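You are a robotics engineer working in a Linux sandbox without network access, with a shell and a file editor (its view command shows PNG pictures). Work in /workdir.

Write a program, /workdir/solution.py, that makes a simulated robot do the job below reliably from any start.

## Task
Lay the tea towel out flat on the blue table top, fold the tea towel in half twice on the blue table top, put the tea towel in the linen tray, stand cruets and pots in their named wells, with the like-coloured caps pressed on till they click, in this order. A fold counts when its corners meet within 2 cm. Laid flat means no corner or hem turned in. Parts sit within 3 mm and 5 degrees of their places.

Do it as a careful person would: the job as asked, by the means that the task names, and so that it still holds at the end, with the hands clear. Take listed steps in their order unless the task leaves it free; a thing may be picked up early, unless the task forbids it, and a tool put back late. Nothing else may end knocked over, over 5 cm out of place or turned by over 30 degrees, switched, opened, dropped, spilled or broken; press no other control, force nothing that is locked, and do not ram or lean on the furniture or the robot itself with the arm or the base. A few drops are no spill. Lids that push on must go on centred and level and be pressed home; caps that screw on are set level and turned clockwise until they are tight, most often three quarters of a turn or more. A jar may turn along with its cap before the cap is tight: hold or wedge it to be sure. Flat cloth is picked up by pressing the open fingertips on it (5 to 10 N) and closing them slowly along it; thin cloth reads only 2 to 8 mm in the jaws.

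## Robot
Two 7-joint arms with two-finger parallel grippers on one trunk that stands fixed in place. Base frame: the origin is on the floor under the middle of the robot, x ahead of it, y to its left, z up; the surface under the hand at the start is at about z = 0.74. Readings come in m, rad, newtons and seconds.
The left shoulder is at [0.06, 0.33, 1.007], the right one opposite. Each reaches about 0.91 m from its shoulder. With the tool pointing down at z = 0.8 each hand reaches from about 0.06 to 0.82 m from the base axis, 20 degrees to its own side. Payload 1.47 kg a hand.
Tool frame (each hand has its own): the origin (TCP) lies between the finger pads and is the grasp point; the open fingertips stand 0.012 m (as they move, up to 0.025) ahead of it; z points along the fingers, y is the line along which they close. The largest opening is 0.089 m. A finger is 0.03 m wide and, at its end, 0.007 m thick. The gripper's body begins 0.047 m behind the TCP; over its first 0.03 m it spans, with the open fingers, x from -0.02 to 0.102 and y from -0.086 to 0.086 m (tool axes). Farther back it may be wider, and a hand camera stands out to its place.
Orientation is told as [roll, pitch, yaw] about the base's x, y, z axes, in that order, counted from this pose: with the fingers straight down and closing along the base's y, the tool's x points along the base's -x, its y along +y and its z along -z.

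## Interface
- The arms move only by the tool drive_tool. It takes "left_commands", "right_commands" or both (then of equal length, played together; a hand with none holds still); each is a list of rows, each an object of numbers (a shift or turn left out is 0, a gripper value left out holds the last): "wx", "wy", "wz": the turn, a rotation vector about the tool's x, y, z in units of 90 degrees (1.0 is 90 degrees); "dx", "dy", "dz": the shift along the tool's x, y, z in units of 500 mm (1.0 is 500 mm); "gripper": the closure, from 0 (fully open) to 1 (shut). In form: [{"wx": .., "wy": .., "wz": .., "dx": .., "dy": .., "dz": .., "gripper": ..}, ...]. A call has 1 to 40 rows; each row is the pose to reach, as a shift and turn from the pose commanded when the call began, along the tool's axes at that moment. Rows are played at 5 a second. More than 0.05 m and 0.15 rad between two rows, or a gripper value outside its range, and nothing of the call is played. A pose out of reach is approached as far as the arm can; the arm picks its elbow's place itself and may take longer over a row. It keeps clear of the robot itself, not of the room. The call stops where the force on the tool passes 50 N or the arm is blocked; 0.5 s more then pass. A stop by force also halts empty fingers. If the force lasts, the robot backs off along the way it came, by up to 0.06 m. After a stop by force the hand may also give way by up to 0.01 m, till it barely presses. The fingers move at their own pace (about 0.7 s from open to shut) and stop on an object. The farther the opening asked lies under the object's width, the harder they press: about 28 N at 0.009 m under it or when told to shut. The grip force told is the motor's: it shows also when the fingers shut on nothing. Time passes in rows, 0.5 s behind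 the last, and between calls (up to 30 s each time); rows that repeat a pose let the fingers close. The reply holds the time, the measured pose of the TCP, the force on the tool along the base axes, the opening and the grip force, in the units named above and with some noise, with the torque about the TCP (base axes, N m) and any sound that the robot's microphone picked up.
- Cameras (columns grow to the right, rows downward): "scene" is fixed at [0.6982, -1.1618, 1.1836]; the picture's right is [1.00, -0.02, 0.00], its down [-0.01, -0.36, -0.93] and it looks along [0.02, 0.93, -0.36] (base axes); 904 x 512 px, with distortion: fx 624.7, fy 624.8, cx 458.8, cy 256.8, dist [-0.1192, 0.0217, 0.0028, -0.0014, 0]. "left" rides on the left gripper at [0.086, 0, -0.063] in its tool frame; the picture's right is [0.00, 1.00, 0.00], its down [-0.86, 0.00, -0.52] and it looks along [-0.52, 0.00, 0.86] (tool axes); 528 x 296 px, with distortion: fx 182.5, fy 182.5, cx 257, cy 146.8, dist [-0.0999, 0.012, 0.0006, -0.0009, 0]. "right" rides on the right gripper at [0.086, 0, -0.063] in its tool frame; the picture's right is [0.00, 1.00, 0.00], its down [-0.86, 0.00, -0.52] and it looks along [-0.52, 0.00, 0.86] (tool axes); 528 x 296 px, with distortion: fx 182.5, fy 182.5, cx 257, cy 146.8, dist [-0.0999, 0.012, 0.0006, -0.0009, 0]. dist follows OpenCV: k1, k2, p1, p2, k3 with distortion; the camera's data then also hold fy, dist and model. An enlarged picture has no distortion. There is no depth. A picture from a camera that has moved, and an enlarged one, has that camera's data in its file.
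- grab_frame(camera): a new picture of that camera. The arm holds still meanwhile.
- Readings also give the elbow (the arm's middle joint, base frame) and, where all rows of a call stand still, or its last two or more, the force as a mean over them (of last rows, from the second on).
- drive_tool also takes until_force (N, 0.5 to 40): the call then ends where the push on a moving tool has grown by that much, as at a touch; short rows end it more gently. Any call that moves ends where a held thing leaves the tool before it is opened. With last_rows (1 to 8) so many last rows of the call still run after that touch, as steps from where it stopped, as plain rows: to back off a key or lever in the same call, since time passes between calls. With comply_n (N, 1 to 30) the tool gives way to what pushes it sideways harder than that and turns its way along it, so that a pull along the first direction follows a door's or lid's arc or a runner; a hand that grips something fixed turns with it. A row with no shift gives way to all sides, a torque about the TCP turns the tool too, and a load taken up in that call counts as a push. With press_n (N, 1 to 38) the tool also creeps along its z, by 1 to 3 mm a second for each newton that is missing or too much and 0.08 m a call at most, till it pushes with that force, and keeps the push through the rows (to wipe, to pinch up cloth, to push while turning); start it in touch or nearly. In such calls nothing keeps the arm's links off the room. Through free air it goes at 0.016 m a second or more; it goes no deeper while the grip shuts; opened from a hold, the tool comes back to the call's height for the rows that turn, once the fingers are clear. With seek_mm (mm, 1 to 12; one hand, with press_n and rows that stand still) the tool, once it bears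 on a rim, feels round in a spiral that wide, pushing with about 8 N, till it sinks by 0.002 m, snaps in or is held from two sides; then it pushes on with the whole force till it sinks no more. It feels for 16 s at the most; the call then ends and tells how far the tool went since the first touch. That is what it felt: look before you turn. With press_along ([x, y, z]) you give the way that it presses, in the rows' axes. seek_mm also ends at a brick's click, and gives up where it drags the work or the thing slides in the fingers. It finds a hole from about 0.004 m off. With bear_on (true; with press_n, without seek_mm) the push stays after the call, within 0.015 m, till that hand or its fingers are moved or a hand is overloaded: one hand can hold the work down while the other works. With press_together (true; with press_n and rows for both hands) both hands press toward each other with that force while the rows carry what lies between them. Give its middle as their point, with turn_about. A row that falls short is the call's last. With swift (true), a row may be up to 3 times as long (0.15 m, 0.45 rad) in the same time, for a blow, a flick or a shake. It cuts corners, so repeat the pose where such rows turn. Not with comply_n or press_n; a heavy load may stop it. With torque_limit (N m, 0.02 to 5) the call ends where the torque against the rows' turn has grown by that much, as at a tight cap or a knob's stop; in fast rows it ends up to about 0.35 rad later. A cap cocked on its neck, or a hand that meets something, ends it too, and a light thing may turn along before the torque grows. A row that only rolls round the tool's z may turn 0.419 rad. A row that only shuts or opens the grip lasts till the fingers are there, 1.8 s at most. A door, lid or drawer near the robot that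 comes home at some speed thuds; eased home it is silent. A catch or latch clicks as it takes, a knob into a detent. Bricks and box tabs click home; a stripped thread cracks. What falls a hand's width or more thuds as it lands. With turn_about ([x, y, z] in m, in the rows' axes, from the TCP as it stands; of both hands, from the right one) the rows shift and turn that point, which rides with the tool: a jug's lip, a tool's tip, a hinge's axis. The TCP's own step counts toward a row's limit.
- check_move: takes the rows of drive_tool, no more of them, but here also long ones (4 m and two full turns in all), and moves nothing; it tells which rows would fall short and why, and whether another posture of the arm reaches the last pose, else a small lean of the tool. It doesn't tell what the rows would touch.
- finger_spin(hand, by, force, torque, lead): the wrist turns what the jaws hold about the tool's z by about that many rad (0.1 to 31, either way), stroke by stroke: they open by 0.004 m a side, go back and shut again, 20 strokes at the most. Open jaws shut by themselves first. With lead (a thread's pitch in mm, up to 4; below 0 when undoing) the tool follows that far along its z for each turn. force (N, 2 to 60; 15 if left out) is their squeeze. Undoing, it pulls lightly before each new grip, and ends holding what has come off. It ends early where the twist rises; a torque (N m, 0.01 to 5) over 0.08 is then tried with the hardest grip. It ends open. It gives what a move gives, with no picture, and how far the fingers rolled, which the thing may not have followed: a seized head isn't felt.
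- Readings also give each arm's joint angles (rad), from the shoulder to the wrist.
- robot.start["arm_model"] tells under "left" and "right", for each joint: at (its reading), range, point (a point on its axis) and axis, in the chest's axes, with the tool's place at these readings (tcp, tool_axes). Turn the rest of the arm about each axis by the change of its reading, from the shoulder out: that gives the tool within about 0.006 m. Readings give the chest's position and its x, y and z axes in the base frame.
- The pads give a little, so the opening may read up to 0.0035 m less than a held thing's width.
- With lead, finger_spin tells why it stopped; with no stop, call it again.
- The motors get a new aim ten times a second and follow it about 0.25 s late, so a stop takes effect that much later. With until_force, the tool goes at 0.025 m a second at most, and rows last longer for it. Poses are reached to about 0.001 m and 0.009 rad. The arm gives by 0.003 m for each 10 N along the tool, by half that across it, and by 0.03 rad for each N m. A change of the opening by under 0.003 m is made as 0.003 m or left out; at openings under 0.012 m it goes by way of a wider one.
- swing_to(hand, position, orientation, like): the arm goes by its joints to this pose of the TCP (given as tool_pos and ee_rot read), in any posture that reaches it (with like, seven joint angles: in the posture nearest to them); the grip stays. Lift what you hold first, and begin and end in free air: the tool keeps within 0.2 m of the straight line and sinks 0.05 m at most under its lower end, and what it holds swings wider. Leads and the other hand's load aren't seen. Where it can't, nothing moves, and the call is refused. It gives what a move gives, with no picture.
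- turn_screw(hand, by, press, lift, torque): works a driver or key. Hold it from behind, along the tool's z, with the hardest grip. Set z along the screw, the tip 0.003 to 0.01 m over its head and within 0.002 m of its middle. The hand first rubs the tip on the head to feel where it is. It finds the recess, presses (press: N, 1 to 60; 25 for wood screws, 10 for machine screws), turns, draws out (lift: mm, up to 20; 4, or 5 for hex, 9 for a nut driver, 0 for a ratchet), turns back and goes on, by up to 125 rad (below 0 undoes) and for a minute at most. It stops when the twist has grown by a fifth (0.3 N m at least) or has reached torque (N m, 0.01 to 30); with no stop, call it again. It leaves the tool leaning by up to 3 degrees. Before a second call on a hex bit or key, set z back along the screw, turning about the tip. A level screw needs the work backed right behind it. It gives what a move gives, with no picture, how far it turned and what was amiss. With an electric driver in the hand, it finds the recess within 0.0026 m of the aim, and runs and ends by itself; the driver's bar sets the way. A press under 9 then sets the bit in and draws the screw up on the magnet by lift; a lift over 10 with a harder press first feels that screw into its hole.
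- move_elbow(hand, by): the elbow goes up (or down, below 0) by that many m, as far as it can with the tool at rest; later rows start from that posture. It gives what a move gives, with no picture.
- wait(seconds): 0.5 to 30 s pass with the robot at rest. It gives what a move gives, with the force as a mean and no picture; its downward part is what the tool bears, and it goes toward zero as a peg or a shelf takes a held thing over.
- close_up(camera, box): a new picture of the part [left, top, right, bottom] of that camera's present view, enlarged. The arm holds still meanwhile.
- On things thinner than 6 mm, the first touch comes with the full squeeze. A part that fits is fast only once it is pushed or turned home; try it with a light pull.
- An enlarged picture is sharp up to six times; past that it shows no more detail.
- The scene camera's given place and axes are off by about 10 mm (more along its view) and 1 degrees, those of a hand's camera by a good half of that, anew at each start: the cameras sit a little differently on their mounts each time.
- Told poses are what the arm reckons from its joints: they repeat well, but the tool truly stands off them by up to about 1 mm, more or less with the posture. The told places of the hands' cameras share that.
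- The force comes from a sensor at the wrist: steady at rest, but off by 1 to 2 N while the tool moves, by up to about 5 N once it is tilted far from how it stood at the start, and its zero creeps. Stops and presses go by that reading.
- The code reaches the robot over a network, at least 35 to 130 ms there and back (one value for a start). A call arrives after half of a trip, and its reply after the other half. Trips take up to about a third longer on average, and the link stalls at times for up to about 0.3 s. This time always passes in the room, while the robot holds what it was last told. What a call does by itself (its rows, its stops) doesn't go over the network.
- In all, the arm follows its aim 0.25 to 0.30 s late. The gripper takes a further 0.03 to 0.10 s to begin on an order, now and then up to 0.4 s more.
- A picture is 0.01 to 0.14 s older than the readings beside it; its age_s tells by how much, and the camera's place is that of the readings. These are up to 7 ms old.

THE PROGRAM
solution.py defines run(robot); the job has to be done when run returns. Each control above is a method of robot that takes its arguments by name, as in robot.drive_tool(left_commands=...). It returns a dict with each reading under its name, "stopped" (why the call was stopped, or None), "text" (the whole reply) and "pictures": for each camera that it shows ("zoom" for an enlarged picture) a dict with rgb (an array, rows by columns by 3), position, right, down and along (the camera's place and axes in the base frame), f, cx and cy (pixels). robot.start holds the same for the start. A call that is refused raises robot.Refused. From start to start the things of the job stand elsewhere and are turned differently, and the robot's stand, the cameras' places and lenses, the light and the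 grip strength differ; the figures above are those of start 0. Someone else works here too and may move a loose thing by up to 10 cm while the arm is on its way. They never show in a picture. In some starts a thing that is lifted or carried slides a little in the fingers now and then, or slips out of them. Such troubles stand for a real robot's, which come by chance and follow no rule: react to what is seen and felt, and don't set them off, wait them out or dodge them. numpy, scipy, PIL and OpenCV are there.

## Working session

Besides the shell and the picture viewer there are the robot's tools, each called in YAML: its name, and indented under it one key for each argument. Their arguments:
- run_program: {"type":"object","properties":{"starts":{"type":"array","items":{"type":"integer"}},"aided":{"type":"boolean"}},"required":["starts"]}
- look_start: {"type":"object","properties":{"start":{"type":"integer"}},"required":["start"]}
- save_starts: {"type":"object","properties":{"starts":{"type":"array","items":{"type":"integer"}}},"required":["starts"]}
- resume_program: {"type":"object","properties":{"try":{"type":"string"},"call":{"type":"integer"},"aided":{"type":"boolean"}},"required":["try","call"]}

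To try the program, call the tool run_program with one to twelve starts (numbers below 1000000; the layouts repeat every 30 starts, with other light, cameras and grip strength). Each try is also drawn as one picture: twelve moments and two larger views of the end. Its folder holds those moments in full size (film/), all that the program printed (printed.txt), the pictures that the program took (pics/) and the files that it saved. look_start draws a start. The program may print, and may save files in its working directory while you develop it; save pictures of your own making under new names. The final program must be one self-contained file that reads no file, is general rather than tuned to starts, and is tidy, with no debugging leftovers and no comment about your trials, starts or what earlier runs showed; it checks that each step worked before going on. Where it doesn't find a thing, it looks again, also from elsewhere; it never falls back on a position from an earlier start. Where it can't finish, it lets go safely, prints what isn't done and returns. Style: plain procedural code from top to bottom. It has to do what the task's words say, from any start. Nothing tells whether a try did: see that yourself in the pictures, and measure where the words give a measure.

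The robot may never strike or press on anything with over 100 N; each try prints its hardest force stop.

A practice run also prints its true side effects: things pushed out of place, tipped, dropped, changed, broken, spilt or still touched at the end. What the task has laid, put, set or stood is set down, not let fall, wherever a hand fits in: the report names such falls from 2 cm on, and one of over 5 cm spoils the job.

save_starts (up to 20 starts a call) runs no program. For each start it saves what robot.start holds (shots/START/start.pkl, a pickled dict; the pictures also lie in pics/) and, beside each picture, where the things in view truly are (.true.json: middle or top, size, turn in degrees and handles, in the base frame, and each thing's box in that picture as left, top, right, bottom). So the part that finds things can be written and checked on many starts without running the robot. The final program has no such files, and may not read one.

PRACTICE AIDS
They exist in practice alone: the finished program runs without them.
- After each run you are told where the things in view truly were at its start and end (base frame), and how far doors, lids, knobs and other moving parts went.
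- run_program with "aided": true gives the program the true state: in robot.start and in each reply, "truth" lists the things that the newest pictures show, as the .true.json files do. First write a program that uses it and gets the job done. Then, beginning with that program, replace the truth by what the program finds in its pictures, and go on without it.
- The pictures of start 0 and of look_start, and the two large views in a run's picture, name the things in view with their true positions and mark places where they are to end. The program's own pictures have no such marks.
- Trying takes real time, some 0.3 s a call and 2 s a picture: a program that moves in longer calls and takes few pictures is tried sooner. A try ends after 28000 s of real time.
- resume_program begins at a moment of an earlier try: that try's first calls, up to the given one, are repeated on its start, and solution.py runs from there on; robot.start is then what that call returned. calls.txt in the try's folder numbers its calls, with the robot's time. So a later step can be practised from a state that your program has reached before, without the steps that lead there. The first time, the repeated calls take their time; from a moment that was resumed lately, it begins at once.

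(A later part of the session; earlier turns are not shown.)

```bash
cd /workdir && ls . src t runs && cat src/10_core.py
```

```text
.:
build.py
dev
lay.png
lay.py
lg.py
m0.png
m1.png
m2.png
mont.py
om.py
ortho.py
pics
room.py
runs
shots
sl.py
sm.py
solution.py
src
start0
t
tab.py
v.png

runs:
002_start1
004_start0
005_start0
005_start1
005_start2
005_start3
005_start4
005_start5
006_start0
006_start9
007_start1
007_start15
007_start25
008_start1
009_start0
009_start10
009_start12
009_start17
009_start24
009_start26
009_start29
009_start3
009_start4
009_start5
009_start7
009_start8
010_start11
010_start2
010_start25
010_start27
010_start4
010_start7
011_start0
011_start1
011_start10
011_start11
011_start2
011_start3
011_start4
011_start5
011_start6
011_start7
011_start8
011_start9

src:
10_core.py
20_see.py
40_cloth.py
80_dev.py
90_exp.py
91_data.py

t:
cal1.py
col1.py
fake.py
"""Spread, fold and put away the tea towel, then fill the cruet stand and cap the cruets."""
import itertools
import math

import cv2
import numpy as np
from scipy import ndimage
from scipy.optimize import least_squares
from scipy.spatial.transform import Rotation

HANDS = ("left", "right")
SIDE = {"left": 1, "right": -1}
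OTHER = {"left": "right", "right": "left"}
SHOULDER = {"left": np.array([0.06, 0.33, 1.007]), "right": np.array([0.06, -0.33, 1.007])}
TOOL_DOWN = np.diag([-1.0, 1.0, -1.0])
CAMERA_IN_TOOL = np.array([0.086, 0.0, -0.063])
CAMERA_PITCH = 31.1
FINGERTIP = 0.025
FULL_GAP = 0.089
TABLE_Z = 0.74

state = {}


class Trouble(Exception):
    """A step did not go as planned."""


# ---------------------------------------------------------------- geometry

def unit(vector):
    return np.asarray(vector, float) / (np.linalg.norm(vector) + 1e-12)


def heading(degrees):
    return np.array([math.cos(math.radians(degrees)), math.sin(math.radians(degrees))])


def bearing(vector):
    return math.degrees(math.atan2(vector[1], vector[0]))


def wrap(degrees, period=360):
    return (degrees + period / 2) % period - period / 2


def above(point, height):
    """The point at this height over the table top."""
    return np.array([point[0], point[1], TABLE_Z + height])


def distance(a, b):
    return float(np.linalg.norm(np.asarray(a)[:2] - np.asarray(b)[:2]))


def rectangle(centre, size, yaw):
    along, across = heading(yaw) * size[0] / 2, heading(yaw + 90) * size[1] / 2
    return np.array([centre[:2] + i * along + j * across for i, j in ((-1, 1), (-1, -1), (1, -1), (1, 1))])


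def separation(first, second):
    """The gap between two convex outlines; below zero where they overlap."""
    gaps = []
    for one, two in ((first, second), (second, first)):
        for a, b in zip(one, np.roll(one, -1, axis=0)):
            if distance(a, b) > 1e-9:
                normal = unit([b[1] - a[1], a[0] - b[0]])
                normal *= np.sign(normal @ (a - one.mean(axis=0)))
                gaps.append(((two - a) @ normal).min())
    return max(gaps)


def lean(tilt, toward):
    """The turn that swings downward fingers by `tilt` toward an azimuth."""
    return Rotation.from_rotvec(np.append(heading(toward - 90), 0) * math.radians(tilt)).as_matrix()


def attitude(azimuth, tilt=0.0):
    """Tool axes with the camera on the side `azimuth` and the fingers leaning that way by `tilt`."""
    return lean(tilt, azimuth) @ Rotation.from_euler("z", azimuth + 180, degrees=True).as_matrix() @ TOOL_DOWN


def outward(hand, point):
    return bearing(np.asarray(point)[:2] - SHOULDER[hand][:2])


def wrist_offset(hand, pose):
    """From the shoulder to the wrist, for a pose of the tool."""
    along = pose[1][:, 2]
    offset = pose[0] - 0.247 * along - SHOULDER[hand]
    return offset - 0.076 * unit(offset - along * (offset @ along))


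def too_far(hand, pose):
    return np.linalg.norm(wrist_offset(hand, pose)) > 0.615


def too_near(hand, pose):
    offset = wrist_offset(hand, pose)
    return offset[:2] @ heading(outward(hand, pose[0])) < 0.19 - max(0.0, offset[2] - 0.15) / 2


def tip_pose(hand, tip, azimuth, inward=0.0, level=False):
    """The pose with the shut fingertips at `tip`, leaning outward as far as the reach asks.

    `inward` points the fingers toward the other hand. With `level` both fingertips stay equally high."""
    toward, tilt = outward(hand, tip), 0
    if level:
        toward = azimuth if abs(wrap(azimuth - toward)) <= 90 else azimuth + 180
    for _ in range(90):
        axes = lean(tilt, toward) @ lean(inward, -90 * SIDE[hand]) @ attitude(azimuth)
        pose = (np.asarray(tip) - FINGERTIP * axes[:, 2], axes)
        if too_far(hand, pose) and tilt < (50 if level else 85):
            tilt += 1
        elif too_near(hand, pose) and tilt > -25:
            tilt -= 1
        else:
            break
    return pose


def raised(pose, height):
    return pose[0] + [0, 0, height], pose[1]


# ---------------------------------------------------------------- moving

def call(control, **arguments):
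    """Use a control that moves or waits, and keep its readings."""
    state["reading"] = getattr(state["robot"], control)(**arguments)
    return state["reading"]


def pose_of(hand):
    reading = state["reading"]
    axes = Rotation.from_euler("xyz", reading[hand + "_ee_rot"]).as_matrix() @ TOOL_DOWN
    return np.array(reading[hand + "_tool_pos"], float), axes


def tip_of(hand):
    position, axes = pose_of(hand)
    return position + FINGERTIP * axes[:, 2]


def azimuth_of(hand):
    """The azimuth of the hand's camera once the lean is taken out."""
    axes = pose_of(hand)[1]
    upright = Rotation.align_vectors([[0, 0, -1.0]], [axes[:, 2]])[0]
    return bearing(upright.apply(axes[:, 0]))


def gap_of(hand):
    return state["reading"][hand + "_finger_gap"]


def closure(gap):
    return float(np.clip(1 - gap / FULL_GAP, 0, 1))


def row_to(origin, pose, gap=None):
    shift = origin[1].T @ (pose[0] - origin[0]) / 0.5
    turn = Rotation.from_matrix(origin[1].T @ pose[1]).as_rotvec() / (math.pi / 2)
    row = dict(zip(("dx", "dy", "dz", "wx", "wy", "wz"), map(float, np.append(shift, turn))))
    if gap is not None:
        row["gripper"] = closure(gap)
    return row


def between(a, b, share):
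    turn = Rotation.from_matrix(a[1].T @ b[1]).as_rotvec()
    return a[0] + share * (b[0] - a[0]), a[1] @ Rotation.from_rotvec(share * turn).as_matrix()


def play(rows, **options):
    """Play rows, given for each hand as a list of (pose, gap)."""
    return call("drive_tool", **{hand + "_commands": [row_to(pose_of(hand), *row) for row in hand_rows]
                                 for hand, hand_rows in rows.items()}, **options)


def travel(ways, step=0.045, gap=None, **options):
    """Move smoothly through the poses that `ways` lists for each hand; true where a touch ended the move."""
    ways = {hand: [pose_of(hand)] + list(way) for hand, way in ways.items()}
    legs = max(len(way) for way in ways.values()) - 1
    ways = {hand: way + [way[-1]] * (legs + 1 - len(way)) for hand, way in ways.items()}
    costs = [1e-6 + max(max(np.linalg.norm(way[i + 1][0] - way[i][0]) / step,
                            Rotation.from_matrix(way[i][1].T @ way[i + 1][1]).magnitude() / 0.135)
                        for way in ways.values()) for i in range(legs)]
    marks = np.append(0, np.cumsum(costs))
    pace = np.concatenate([[0.5], np.ones(max(0, math.ceil(marks[-1] - 1.25))), [0.5, 0.25]])
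    if marks[-1] < 0.5:
        pace = np.ones(1)
    stations = np.interp(np.cumsum(pace) / pace.sum() * marks[-1], marks, np.arange(legs + 1))
    for first in range(0, len(stations), 40):
        rows = {hand: [] for hand in ways}
        for station in stations[first:first + 40]:
            leg = min(int(station), legs - 1)
            for hand, way in ways.items():
                rows[hand].append((between(way[leg], way[leg + 1], station - leg), gap))
        stopped = play(rows, **options)["stopped"]
        if stopped and "until_force" in options and "as much as was asked" in stopped:
            return True
        if stopped:
            raise Trouble(stopped)
        for hand in ways:
            if np.linalg.norm(pose_of(hand)[0] - rows[hand][-1][0][0]) > 0.012:
                raise Trouble(f"the {hand} hand did not get where it was sent")
    return False


def carry(routes, **options):
    """Lead the fingertips along straight legs; `routes` lists (tip, azimuth) for each hand."""
    routes = {hand: [(tip_of(hand), azimuth_of(hand))] + list(route) for hand, route in routes.items()}
    ways = {hand: [] for hand in routes}
    for leg in range(max(len(route) for route in routes.values()) - 1):
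        ends = {hand: (route[min(leg, len(route) - 1)], route[min(leg + 1, len(route) - 1)])
                for hand, route in routes.items()}
        pieces = 1 + int(max(np.linalg.norm(b[0] - a[0]) for a, b in ends.values()) / 0.12)
        for share in np.arange(1, pieces + 1) / pieces:
            for hand, (a, b) in ends.items():
                ways[hand].append(tip_pose(hand, a[0] + share * (b[0] - a[0]), a[1] + share * (b[1] - a[1])))
    return travel(ways, **options)


def set_gap(hands, gap):
    call("drive_tool", **{hand + "_commands": [{"gripper": closure(gap)}] for hand in hands})


def rest_pose(hand):
    return np.array([0.42, 0.36 * SIDE[hand], 1.12]), attitude(0, 5)


def unfold_arms():
    """Bring both arms into the posture that reaches all over the table."""
    for hand in ("right", "left"):
        position, axes = rest_pose(hand)
        call("swing_to", hand=hand, position=position.tolist(), like=[0, -0.3, 0, 1.9, 0, 1.3, 0],
             orientation=Rotation.from_matrix(axes @ TOOL_DOWN).as_euler("xyz").tolist())


def rise(hands, height):
    """Lift the hands straight up till their fingertips are at least this high."""
    routes = {hand: [(above(tip_of(hand), height), azimuth_of(hand))]
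              for hand in hands if tip_of(hand)[2] < TABLE_Z + height - 0.01}
    if routes:
        carry(routes)
```

```bash
cd /workdir && cat src/20_see.py src/40_cloth.py
```

```text
# ---------------------------------------------------------------- seeing

def camera_of(picture, mount=None):
    """The place and axes of a picture's camera, corrected by how it sits on its mount."""
    mount = state["mount"][picture["hand"]] if mount is None else mount
    axes = np.stack([picture["right"], picture["down"], picture["along"]], axis=1)
    return picture["position"] + axes @ mount[:3], axes @ Rotation.from_rotvec(mount[3:]).as_matrix()


def project(picture, points):
    origin, axes = camera_of(picture)
    local = (points - origin) @ axes
    depth = np.maximum(local[..., 2], 1e-3)
    x, y = local[..., 0] / depth, local[..., 1] / depth
    if "dist" in picture:
        k1, k2, p1, p2 = picture["dist"][:4]
        r2 = np.minimum(x * x + y * y, 5.0)
        radial = 1 + k1 * r2 + k2 * r2 * r2
        x, y = (x * radial + 2 * p1 * x * y + p2 * (r2 + 2 * x * x),
                y * radial + p1 * (r2 + 2 * y * y) + 2 * p2 * x * y)
    return np.stack([picture["f"] * x + picture["cx"], picture.get("fy", picture["f"]) * y + picture["cy"]], axis=-1)


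def snapshot(hand):
    return dict(state["robot"].grab_frame(camera=hand)["pictures"][hand], hand=hand)


def enlargement(hand, points):
    """A picture of just the part of the hand camera's view that holds these points."""
    position, axes = pose_of(hand)
    pitch = math.radians(CAMERA_PITCH)
    lens = dict(state["lens"][hand], hand=hand, position=position + axes @ CAMERA_IN_TOOL, right=axes[:, 1],
                down=axes @ [-math.cos(pitch), 0, -math.sin(pitch)], along=axes @ [-math.sin(pitch), 0, math.cos(pitch)])
    pixels = project(lens, np.asarray(points))
    size = np.array(lens["rgb"].shape[1::-1])
    low = np.clip(pixels.min(axis=0), 0, size - 40)
    high = np.clip(pixels.max(axis=0), low + 40, size)
    box = [int(value) for value in (*low, *high)]
    return dict(state["robot"].close_up(camera=hand, box=box)["pictures"]["zoom"], hand=hand)


def ring(centre, radius, height=0.0):
    return np.array([above(centre[:2] + radius * heading(angle), height) for angle in range(0, 360, 20)])


def view_pose(hand, point, height, azimuth=None):
    """A pose from which the camera sees the point from this height, from as nearly overhead as the arm can."""
    radial = outward(hand, point)
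    azimuth = radial if azimuth is None else azimuth
    for back in sorted(np.arange(-0.2, 0.45, 0.01), key=abs):
        axes = lean(math.degrees(math.atan2(back, height)), radial) @ attitude(azimuth, CAMERA_PITCH - 13)
        pose = (above(np.asarray(point)[:2] - back * heading(radial), height) - axes @ CAMERA_IN_TOOL, axes)
        if not too_far(hand, pose) and not too_near(hand, pose):
            return pose
    raise Trouble("no view of that place is in reach")


def log_colours(rgb):
    """Redness, blueness and lightness, on scales on which the light's colour is a mere offset."""
    logs = np.log(cv2.GaussianBlur(rgb.astype(np.float32), (0, 0), 0.8) + 4)
    return np.stack([logs[..., 0] - logs[..., 1], logs[..., 2] - logs[..., 1], logs.mean(axis=2)], axis=-1)


def table_colour(picture):
    """The colour of the blue top, which is the bluest large thing in a wide view."""
    colours = log_colours(picture["rgb"]).reshape(-1, 3)
    colours = colours[colours[:, 2] > np.median(colours[:, 2]) - 0.3]
    blueness = colours[:, 1] - colours[:, 0]
    return np.median(colours[blueness > np.percentile(blueness, 90) - 0.12], axis=0)


def tints(picture):
    return log_colours(picture["rgb"]) - state["blue"][picture["hand"]]


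def flatten(picture, image, centre, radius, cell, height=0.0):
    """Resample an image on a level square grid; gives the values, where they are in view, and the grid's points."""
    steps = np.arange(radius, -radius, -cell)
    grid = np.stack(np.meshgrid(centre[0] + steps, centre[1] + steps, [TABLE_Z + height], indexing="ij"), axis=-1)[:, :, 0]
    pixels = project(picture, grid).astype(np.float32)
    seen = np.all((pixels >= 1) & (pixels <= np.array(image.shape[1::-1]) - 2), axis=-1)
    return cv2.remap(image, pixels[..., 0], pixels[..., 1], cv2.INTER_LINEAR), seen, grid[..., :2]


def disc(radius):
    return cv2.getStructuringElement(cv2.MORPH_ELLIPSE, (2 * radius + 1, 2 * radius + 1))


def tidy(mask, radius):
    """The mask without specks, threads and pinholes."""
    mask = cv2.morphologyEx(mask.astype(np.uint8), cv2.MORPH_CLOSE, disc(1))
    return cv2.morphologyEx(mask, cv2.MORPH_OPEN, disc(radius)) > 0


# ---------------------------------------------------------------- the towel: seeing it

TOWEL_LENGTH, TOWEL_WIDTH = 0.48, 0.32
CLOTH_CELL = 0.0015


def bay(along, across, height=0.0):
    """A point of the place kept for the towel, counted from the middle of its near hem."""
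    origin, yaw = state["bay"]
    return above(origin + along * heading(yaw) + across * heading(yaw + 90), height)


def in_bay(points):
    origin, yaw = state["bay"]
    return (np.asarray(points)[..., :2] - origin) @ np.stack([heading(yaw), heading(yaw + 90)], axis=1)


def towel_outline(picture, centre, radius):
    """The outline of the red and cream cloth on the table, as points in their order round it."""
    colours, seen, grid = flatten(picture, tints(picture), centre, radius, CLOTH_CELL, 0.002)
    red, blue, light = np.moveaxis(colours, -1, 0)
    cloth = seen & (red - blue > 0.25) & (red > 0.1) & (blue < -0.1) & (blue > -0.36 - 0.1 * np.maximum(red - 0.5, 0))
    cloth &= (light > -0.75) | (red > 0.3)
    edge = state["table"][0]
    cloth &= grid[..., 0] > edge + 0.002
    checks = cloth & (red > 0.65)
    labels, count = ndimage.label(tidy(cloth, 2))
    shares = ndimage.sum(checks, labels, range(1, count + 1))
    if count == 0 or shares.max() < 100:
        raise Trouble("the towel is not in view")
    mask = (labels == 1 + np.argmax(shares)).astype(np.uint8)
    contour = max(cv2.findContours(mask, cv2.RETR_EXTERNAL, cv2.CHAIN_APPROX_NONE)[0], key=len)[:, 0]
    show(picture, centre, radius, contour)  #dev
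    return grid[contour[:, 1], contour[:, 0]]


def see_towel(hand, centre, radius, height, azimuth=None):
    travel({hand: [view_pose(hand, centre, height, azimuth)]})
    return towel_outline(enlargement(hand, ring(centre, radius)), centre, radius + 0.1)


def corner_toward(outline, direction):
    """The outline's farthest point in a direction, and the way from there into the cloth."""
    index = int(np.argmax(outline @ direction))
    tip = outline[index]
    arms = []
    for way in (1, -1):
        walk = np.roll(outline, -index, axis=0)[::way]
        arms.append(unit(walk[np.argmax(np.linalg.norm(walk - tip, axis=1) > 0.055)] - tip))
    return tip, unit(arms[0] + arms[1])


# ---------------------------------------------------------------- the towel: handling it

def holds_cloth(hand):
    return gap_of(hand) > 0.0009


def check_holds(*hands):
    for hand in hands:
        if not holds_cloth(hand):
            raise Trouble(f"the {hand} hand has lost the towel")


def jaw_azimuth(hand, line, near=0.0):
    """The azimuth, nearest to `near`, at which the jaws close along a line."""
    return near + wrap(bearing(line) + 90 - near, 180)


def squeeze(hands, gap, lift=0.0):
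    """Ask for an opening, in rows that stir the hand a little so that they do not wait for the fingers."""
    play({hand: [(raised(pose_of(hand), lift + 0.0001 * (1 + i % 2)), gap if i or not lift else None) for i in range(4)]
          for hand in hands})


def close_lightly(hands, lift=0.0):
    """Close on cloth no harder than it takes to carry it, as a hard squeeze mats its layers together."""
    for gap in (0.0042, 0.0004):
        if hands:
            squeeze(hands, gap, lift)
        hands, lift = [hand for hand in hands if state["reading"][hand + "_grip_force"] < 3], 0.0


def pinch(grasps, gap):
    """Gather the cloth between the fingertips; `grasps` gives each hand (middle, azimuth, drift while closing)."""
    poses = {hand: tip_pose(hand, above(middle, 0), azimuth, level=True) for hand, (middle, azimuth, _) in grasps.items()}
    poses = {hand: raised(pose, 0.015 * abs(pose[1][2, 0])) for hand, pose in poses.items()}
    travel({hand: [raised(pose, 0.07), raised(pose, 0.002)] for hand, pose in poses.items()}, gap=gap)
    shares = [0, 0, 0] + list(np.linspace(0, 1, 7)[1:]) + [1]
    rows = {}
    for hand, (_, _, drift) in grasps.items():
        position, axes = pose_of(hand)
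        rows[hand] = [((position + share * np.append(drift, 0) + 0.0001 * (1 + i % 2) * axes[:, 0], axes),
                       gap + share * (0.011 - gap)) for i, share in enumerate(shares)]
    play(rows, press_n=5)
    close_lightly(list(grasps), 0.0035)
    return [hand for hand in grasps if not holds_cloth(hand)]


def let_go(hands, height=0.12):
    set_gap(hands, 0.05)
    rise(hands, height)


def pinch_tip(hand, centre, direction, near=0.0):
    """Find the cloth's corner that points in a direction, and take hold of it."""
    for attempt in range(4):
        outline = see_towel(hand, centre, 0.2, 0.32)
        tip, inward = corner_toward(outline, direction)
        print("tip", tip, inward)  #dev
        middle = tip + (0.028 + 0.006 * attempt) * inward
        if not pinch({hand: (middle, jaw_azimuth(hand, inward, near), np.zeros(2))}, 0.05 + 0.008 * attempt):
            return
        let_go([hand])
        centre = tip
    raise Trouble("the towel's corner could not be pinched")


def pull_taut(longest):
    """Move the hands apart till the cloth between them pulls; gives its length."""
    line = unit(tip_of("left") - tip_of("right"))
    span = np.linalg.norm(tip_of("left") - tip_of("right"))
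    if span < longest:
        travel({hand: [(pose_of(hand)[0] + SIDE[hand] * line * (longest - span) / 2, pose_of(hand)[1])] for hand in HANDS},
               until_force=2.0)
    check_holds(*HANDS)
    span = np.linalg.norm(tip_of("left") - tip_of("right"))
    print("span", span)  #dev
    return span


def level_route(span, stations):
    """Routes for both hands, `span` apart across the bay, through stations (along, height)."""
    return {hand: [(bay(along, SIDE[hand] * span / 2, height), azimuth_of(hand)) for along, height in stations] for hand in HANDS}


def take_heap(hand, variant):
    """Pinch the crumpled towel where a piece of it sticks out."""
    yaw = state["bay"][1]
    for attempt in range(4):
        outline = see_towel(hand, bay(0.22, 0), 0.25, 0.42)
        if variant == 2:
            middle = outline.mean(axis=0)
            pose = tip_pose(hand, above(middle, 0.018 - 0.005 * attempt), 30, level=True)
            travel({hand: [raised(pose, 0.1), pose]}, gap=0.05)
            close_lightly([hand])
            if holds_cloth(hand):
                return
        else:
            tip = outline[np.argmax(outline @ heading(yaw + (-130 if variant == 1 else 0)))]
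            near = outline[np.linalg.norm(outline - tip, axis=1) < 0.04].mean(axis=0)
            neck = unit(outline[np.linalg.norm(outline - tip, axis=1) < 0.10].mean(axis=0) - near)
            middle = near + (0.004 + 0.008 * attempt) * neck
            print("grasp", tip, middle, neck)  #dev
            if not pinch({hand: (middle, 30 + wrap(bearing(neck) - 30, 180), np.zeros(2))}, 0.065):
                return
        let_go([hand])
    raise Trouble("the towel could not be picked up")


def take_lowest_corner(holder):
    """Hang the towel from one hand, trail its lowest corner on the table and pinch that with the other."""
    taker, side, yaw = OTHER[holder], SIDE[holder], state["bay"][1]
    start, end = bay(0.0, -0.10 * side), bay(0.44, 0.20 * side)
    way = unit((end - start)[:2])
    travel({taker: [rest_pose(taker)]})
    carry({holder: [(above(tip_of(holder), max(0.2, tip_of(holder)[2] - TABLE_Z)), azimuth_of(holder)), (above(start, 0.58), yaw)]})
    peek(start)  #dev
    carry({holder: [(above(end[:2] - 0.12 * way, 0.25), yaw), (above(end, 0.24), yaw)]}, step=0.04)
    check_holds(holder)
    pinch_tip(taker, start[:2] + 0.15 * way, -way, yaw + 30 * SIDE[taker])


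def take_opposite_corners(variant):
    take_heap("right", variant)
    holder = "right"
    for turn in range(3):
        take_lowest_corner(holder)
        span = min(np.linalg.norm(tip_of("left") - tip_of("right")) - 0.01, 0.44)
        carry({hand: [(bay(0.2, SIDE[hand] * span / 2, 0.30), state["bay"][1])] for hand in HANDS})
        span = pull_taut(0.56)
        if span > 0.455 and turn:
            return span, OTHER[holder]
        carry(level_route(0.26, [(0.2, 0.16)]))
        set_gap([holder], 0.06)
        holder = OTHER[holder]
    raise Trouble("the towel's opposite corners were not found")


def take_short_side(span, keeper):
    """From two opposite corners, lay the other two on the table and change one hand over to the keeper's neighbour."""
    changer, side, yaw = OTHER[keeper], SIDE[keeper], state["bay"][1]
    carry(level_route(span - 0.015, [(0.27, 0.30), (0.10, 0.13), (0.04, 0.11)]), step=0.03)
    travel({keeper: [tip_pose(keeper, tip_of(keeper), yaw, 25)], changer: [tip_pose(changer, bay(0.04, -0.13 * side, 0.05), yaw)]})
    let_go([changer], 0.2)
    pinch_tip(changer, bay(0.2, 0.0), heading(yaw + 35 * side), yaw - 90 * side)
    carry({keeper: [(bay(0.08, 0.16 * side, 0.22), yaw), (bay(0.08, 0.10 * side, 0.52), yaw + 45 * side)],
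           changer: [(bay(0.12, -0.04 * side, 0.22), yaw - 90 * side), (bay(0.08, -0.10 * side, 0.52), yaw - 100 * side)]})


def lay_away():
    """Lay the free hem at the table's near side and put the held one down beyond it."""
    span = pull_taut(0.32)
    peek()  #dev
    carry(level_route(span - 0.01, [(0.03, 0.49), (0.27, 0.25), (0.33, 0.22), (0.30, 0.03)]), step=0.03)
    check_holds(*HANDS)
    let_go(HANDS, 0.2)


def take_near_corners(variant):
    yaw = state["bay"][1]
    travel({"right": [rest_pose("right")]})
    outline = see_towel("left", bay(0.12, 0), 0.25, 0.40, yaw - 20)
    corners = {hand: corner_toward(outline, heading(yaw + 135 * SIDE[hand]))[0] for hand in HANDS}
    print("near", corners, distance(*corners.values()))  #dev
    across = unit(corners["left"] - corners["right"])
    along = np.array([across[1], -across[0]])
    grasps = {}
    for hand in HANDS:
        inward = -SIDE[hand] * across
        if variant == 1:
            grasps[hand] = (corners[hand] + 0.028 * inward + 0.013 * along, bearing(along), 0.015 * inward)
        else:
            grasps[hand] = (corners[hand] + 0.02 * inward + 0.028 * along, bearing(along) + 90 * SIDE[hand], np.zeros(2))
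    if pinch(grasps, 0.042):
        raise Trouble("a near corner was missed")
    return outline


def lay_toward():
    span = distance(tip_of("left"), tip_of("right"))
    carry(level_route(span, [(0.12, 0.25), (0.26, 0.50), (0.33, 0.50)]))
    peek()  #dev
    carry(level_route(span, [(0.31, 0.47), (0.22, 0.28), (0.10, 0.06), (0.05, 0.02), (0.03, 0.004)]), step=0.03)
    check_holds(*HANDS)
    let_go(HANDS, 0.2)
```

```bash
cd /workdir && cat src/80_dev.py src/90_exp.py src/91_data.py build.py lg.py om.py; grep -n FAR t/fake.py
```

```text
import time, builtins, pickle
DEV = {"t0": time.time(), "n": 0, "log": None, "k": 0}
np.set_printoptions(precision=3, suppress=True, linewidth=200)
def print(*a):
    if DEV["log"] is None: DEV["log"] = open("log.txt", "w")
    builtins.print(*a, file=DEV["log"], flush=True)
IDS = {(0.54, 0.03, 1.03): 0, (0.44, 0.16, 1.02): 1, (0.46, 0.05, 0.99): 2, (0.38, 0.07, 1.06): 3, (0.46, 0.02, 1.06): 4, (0.45, 0.09, 0.99): 5, (0.46, 0.2, 0.99): 6, (0.45, 0.11, 0.99): 7, (0.36, 0.14, 1.09): 8, (0.5, 0.08, 0.98): 9, (0.51, 0.1, 1.03): 10, (0.38, 0.07, 1.09): 11, (0.39, 0.03, 1.08): 12, (0.44, 0.14, 1.06): 13, (0.44, 0.15, 1.02): 14, (0.46, -0.0, 1.01): 15, (0.39, 0.05, 1.06): 16, (0.39, 0.06, 1.07): 17, (0.46, 0.07, 1.03): 18, (0.39, 0.05, 1.08): 19, (0.49, 0.1, 1.01): 20, (0.44, 0.14, 0.99): 21, (0.58, 0.22, 0.99): 22, (0.44, 0.16, 1.03): 23, (0.39, 0.03, 1.05): 24, (0.39, 0.05, 1.09): 25, (0.49, 0.1, 1.04): 26, (0.46, 0.04, 0.99): 27, (0.45, 0.09, 1.03): 28, (0.46, 0.02, 1.05): 29}
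class Spy:
    def __init__(self, robot):
        self.robot = robot; self.start = robot.start; self.Refused = robot.Refused
        if "left_tool_pos" in robot.start:
            DEV["id"] = min(IDS.items(), key=lambda kv: np.linalg.norm(np.array(kv[0]) - robot.start["left_tool_pos"]))[1]
    def __getattr__(self, name):
        def go(**kw):
            import inspect
            who = [f.function for f in inspect.stack()[1:7] if f.function not in ("call", "play", "travel", "carry", "go", "run", "<module>")][:2]
            r = getattr(self.robot, name)(**kw); DEV["n"] += 1
            o = "%d %s" % (DEV["n"], "<".join(who))
            if "left_tool_pos" in r:
                o += " t%.0f/%.0f" % (r["t"], time.time() - DEV["t0"])
                for h in HANDS:
                    if h + "_commands" in kw or kw.get("hand") == h:
                        o += " %s%s F%s g%.1f/%.0f" % (h[0].upper(), np.round(np.array(r[h + "_tool_pos"]) * 1000).astype(int).tolist(), np.round(r[h + "_force"]).astype(int).tolist(), r[h + "_finger_gap"] * 1000, r[h + "_grip_force"])
                if r["stopped"]: o += " STOP " + r["stopped"][:90]
                for l in r["text"].split("\n"):
                    if "out of reach" in l or "sound" in l.lower() or "click" in l or "thud" in l: o += " !!" + l[:170]
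                for t in r.get("truth") or []:
                    if t["name"] == "tea towel" and "bay" in state:
                        c = np.array(t["own_corners"]); c = np.c_[in_bay(c), c[:, 2] - TABLE_Z]
                        o += " C%s o%.2f" % (np.round(c * 1000).astype(int).tolist(), t["lies_open"])
                print(o.replace(", ", ","))
            if r.get("truth"): DEV["truth"] = r["truth"]
            return r
        return go
def peek(at=None):
    pic = dict(state["robot"].start["pictures"]["scene"], hand="scene"); state["mount"]["scene"] = np.zeros(6)
    u = project(pic, above(bay(0.2, 0) if at is None else at, 0))
    state["robot"].close_up(camera="scene", box=[int(u[0] - 220), int(max(0, u[1] - 230)), int(u[0] + 220), int(max(0, u[1] - 230) + 250)])
def show(picture, centre, radius, contour):
    im = flatten(picture, picture["rgb"], centre, radius, CLOTH_CELL, 0.002)[0][..., ::-1].copy()
    im[contour[:, 1], contour[:, 0]] = (0, 255, 0)
    for t in DEV.get("truth", []):
        if t["name"] == "tea towel":
            for i, c in enumerate(t["own_corners"]):
                p = (int((centre[1] + radius - c[1]) / CLOTH_CELL), int((centre[0] + radius - c[0]) / CLOTH_CELL))
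                cv2.circle(im, p, 3, (0, 255, 255), 1); cv2.putText(im, str(i), p, 0, 0.5, (0, 255, 255))
    cv2.imwrite("o%03d.png" % DEV["n"], im)
def truth_layout(robot):
    th = {}
    for t in robot.start["truth"]: th.setdefault(t["name"], t)
    top = th["blue table top"]["top"]; state["table"] = (top[0] - 0.345, top[1] - 0.545)
    tr = th["linen tray"]; st = th["wooden cruet stand"]
    T = rectangle(np.array(tr.get("top", tr.get("centre"))), (0.32, 0.24), tr["yaw"]); Q = rectangle(np.array(st["centre"]), st["size"], st["yaw"])
    it = [np.array([t["centre"][:2]]) for n, t in th.items() if ("cruet" in n or "pot" in n) and "stand" not in n]
    best = (-9,)
    for a in range(-24, 25, 4):
        x = max(state["table"][0] + 0.025, 0.31) + 0.16 * abs(math.sin(math.radians(a)))
        for y in np.arange(-0.2, 0.25, 0.01):
            o = np.array([x, y]); R = rectangle(o + 0.24 * heading(a), (0.48, 0.32), a)
            c = min([separation(R, T), separation(R, Q)] + [separation(R, p) - 0.02 for p in it])
            if c - abs(a) * 0.001 > best[0]: best = (c - abs(a) * 0.001, o, a)
    state["bay"] = best[1:]; print("bay", best, state["table"])
def run(robot):
    state.update(robot=Spy(robot), reading=robot.start, mount={hand: np.zeros(6) for hand in HANDS})
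    truth_layout(robot)
    unfold_arms()
    state["lens"] = {hand: snapshot(hand) for hand in HANDS}
    state["blue"] = {hand: table_colour(state["lens"][hand]) for hand in HANDS}
    variant = {4: 1, 25: 1, 9: 1, 11: 2, 27: 2, 0: 2, 7: 3, 1: 3, 17: 3}.get(DEV["id"], 1)
    yaw = state["bay"][1]
    try:
        print("VARIANT", variant)
        take_short_side(*take_opposite_corners(variant))
        lay_away()
        travel({"right": [rest_pose("right")]})
        see_towel("left", bay(0.2, 0), 0.3, 0.45, yaw - 20)
    except (Trouble, robot.Refused) as trouble:
        print("TROUBLE", trouble)
        peek()
SURVEY = ((0, 0.55, 0.62), (-75, 0.45, 0.60), (0, 0.32, 0.56), (75, 0.42, 0.60))
def run(robot):
    state.update(robot=Spy(robot), reading=robot.start, mount={hand: np.zeros(6) for hand in HANDS})
    unfold_arms()
    shots = []
    try:
        for k, (azimuth, height, x) in enumerate(SURVEY):
            travel({hand: [view_pose(hand, (x, y), height, azimuth)] for hand, y in (("left", 0.18), ("right", -0.33))})
            shots += [dict(snapshot(hand), tag="cal%d" % k) for hand in HANDS]
        state["lens"] = {p["hand"]: p for p in shots}
        th = {t["name"]: t for t in robot.start["truth"]}
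        c = np.array(th["wooden cruet stand"]["centre"])
        travel({"left": [rest_pose("left")], "right": [view_pose("right", c, 0.24)]})
        shots.append(dict(enlargement("right", ring(c, 0.11, 0.024)), tag="stand"))
        c = np.array(th["tea towel"]["centre"])
        travel({"right": [view_pose("right", c, 0.38)]})
        shots.append(dict(enlargement("right", ring(c, 0.2)), tag="heap"))
        shots.append(dict(snapshot("right"), tag="heapwide"))
        c = np.array(th["tea towel"]["own_corners"][2])
        travel({"right": [view_pose("right", c, 0.25)]})
        shots.append(dict(enlargement("right", ring(c, 0.1)), tag="corner"))
    except (Trouble, robot.Refused) as trouble:
        print("TROUBLE", trouble)
    pickle.dump(shots, open("shots.pkl", "wb"))
import sys,re
# usage: build.py [final] parts...
a=sys.argv[1:]; final=a[0]=='final'
if final: a=a[1:]
import glob
t=''.join(open(glob.glob(f'/workdir/src/{p}*.py')[0]).read() for p in a)
if final: t=''.join(l for l in t.splitlines(True) if not l.rstrip().endswith('#dev'))
compile(t,'solution.py','exec'); open('/workdir/solution.py','w').write(t); print(len(t.splitlines()),'lines')
import sys,re,glob
# lg.py regex run-glob [width]
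w=int(sys.argv[3]) if len(sys.argv)>3 else 150
for d in sorted(glob.glob('runs/'+sys.argv[2])):
    print('#',d[5:])
    for l in open(d+'/log.txt'):
        if re.search(sys.argv[1],l):
            l=re.sub(r'STOP stopped in row \d+ \((\w)\w+ hand\): the force on the tool changed.*?( C\[|$)',r'TOUCH\1\2',l.rstrip()); l=re.sub(r'<\w+','',l)
            print(' ',l[:w])
import sys,cv2,numpy as np,glob
# om.py cols size run-dirs/files : square montage of outline pictures
cols=int(sys.argv[1]); w=int(sys.argv[2]); ims=[]
fs=[f for a in sys.argv[3:] for f in (sorted(glob.glob(a+'/o*.png')) if not a.endswith('.png') else [a])]
for f in fs:
    im=cv2.imread(f); nz=np.argwhere(im.sum(2)>0); (a,b),(c,d)=nz.min(0),nz.max(0)+1; im=im[a:c,b:d]
    s=w/max(im.shape[:2]); im=cv2.resize(im,None,fx=s,fy=s,interpolation=cv2.INTER_AREA)[:w,:w]
    im=np.clip(im.astype(float)*min(2,200/np.percentile(im,97)),0,255).astype(np.uint8)
    o=np.zeros((w,w,3),np.uint8); o[:im.shape[0],:im.shape[1]]=im
    cv2.putText(o,f.split('start')[-1][:-4],(3,12),0,0.45,(0,255,255),1); ims.append(o)
while len(ims)%cols: ims.append(np.zeros_like(ims[0]))
cv2.imwrite('/workdir/v.png',np.vstack([np.hstack(ims[i:i+cols]) for i in range(0,len(ims),cols)]))
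24:                if s.mod.np.linalg.norm(s.mod.wrist_offset(h,(p,R)))>.635: print('FAR',h,p,np.linalg.norm(s.mod.wrist_offset(h,(p,R))))
```

```bash
cd /workdir && sed -i "24s/.*/                if s.mod.np.linalg.norm(s.mod.wrist_offset(h,(p,R)))>.635 and not getattr(s,'far',0): s.far=1; print('FAR',h,p)/" t/fake.py && cat t/fake.py && python3 build.py 10 20 40 80 90
```

```text
# kinematic stand-in for the robot: checks row limits and catches coding slips
import pickle,sys,numpy as np,importlib.util,json
from scipy.spatial.transform import Rotation as Rot
sys.path.insert(0,'/workdir')
D=np.diag([-1.,1,-1])
class Fake:
    class Refused(Exception): pass
    def __init__(s,n):
        from lay import truth
        s.start=pickle.load(open(f'/workdir/shots/{n}/start.pkl','rb')); s.start['truth']=list(truth(n).values()); s.r=dict(s.start); s.r.pop('truth')
    def P(s,h): return np.array(s.r[h+'_tool_pos']),Rot.from_euler('xyz',s.r[h+'_ee_rot']).as_matrix()@D
    def put(s,h,p,R): s.r[h+'_tool_pos']=list(p); s.r[h+'_ee_rot']=list(Rot.from_matrix(R@D).as_euler('xyz'))
    def swing_to(s,hand,position,orientation,like): s.r[hand+'_tool_pos']=position; s.r[hand+'_ee_rot']=orientation; return dict(s.r)
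    def wait(s,seconds): return dict(s.r)
    def drive_tool(s,**k):
        for h in('left','right'):
            if h+'_commands' not in k: continue
            p0,R0=s.P(h); p,R=p0,R0; rows=k[h+'_commands']; assert 1<=len(rows)<=40; json.dumps(k)
            for w in rows:
                q=p0+R0@[w.get(a,0)*.5 for a in('dx','dy','dz')]; Q=R0@Rot.from_rotvec([w.get(a,0)*np.pi/2 for a in('wx','wy','wz')]).as_matrix()
                assert np.linalg.norm(q-p)<=.05 and Rot.from_matrix(R.T@Q).magnitude()<=.15,(np.linalg.norm(q-p),Rot.from_matrix(R.T@Q).magnitude())
                p,R=q,Q
                if 'gripper' in w: s.r[h+'_finger_gap']=max(.002,.089*(1-w['gripper']))
                if s.mod.np.linalg.norm(s.mod.wrist_offset(h,(p,R)))>.635 and not getattr(s,'far',0): s.far=1; print('FAR',h,p)
            s.put(h,p,R)
        s.r['t']+=.5+.2*len(rows)
        return dict(s.r)
    def grab_frame(s,camera): return dict(pictures={camera:s.start['pictures'][camera]})
    def close_up(s,camera,box): return dict(pictures={'zoom':s.start['pictures'][camera]})
def load():
    sp=importlib.util.spec_from_file_location('sol','/workdir/solution.py'); m=importlib.util.module_from_spec(sp); sp.loader.exec_module(m); return m
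if __name__=='__main__':
  import os; os.chdir('/tmp')
  for n in map(int,sys.argv[1:]):
    m=load(); f=Fake(n); f.mod=m
    def outl(pic,c,r):
        R=m.rectangle(m.bay(.24,0),(.48,.32),m.state['bay'][1]) if r>.3 else m.rectangle(np.array(c),(.1,.1),45)
        return np.concatenate([np.linspace(a,b,100) for a,b in zip(R,np.roll(R,-1,0))])
    m.towel_outline=outl
    m.run(f); print(n,open('log.txt').read().splitlines()[0],'t',f.r['t'],[l for l in open('log.txt') if 'TROUBLE' in l])
658 lines
```

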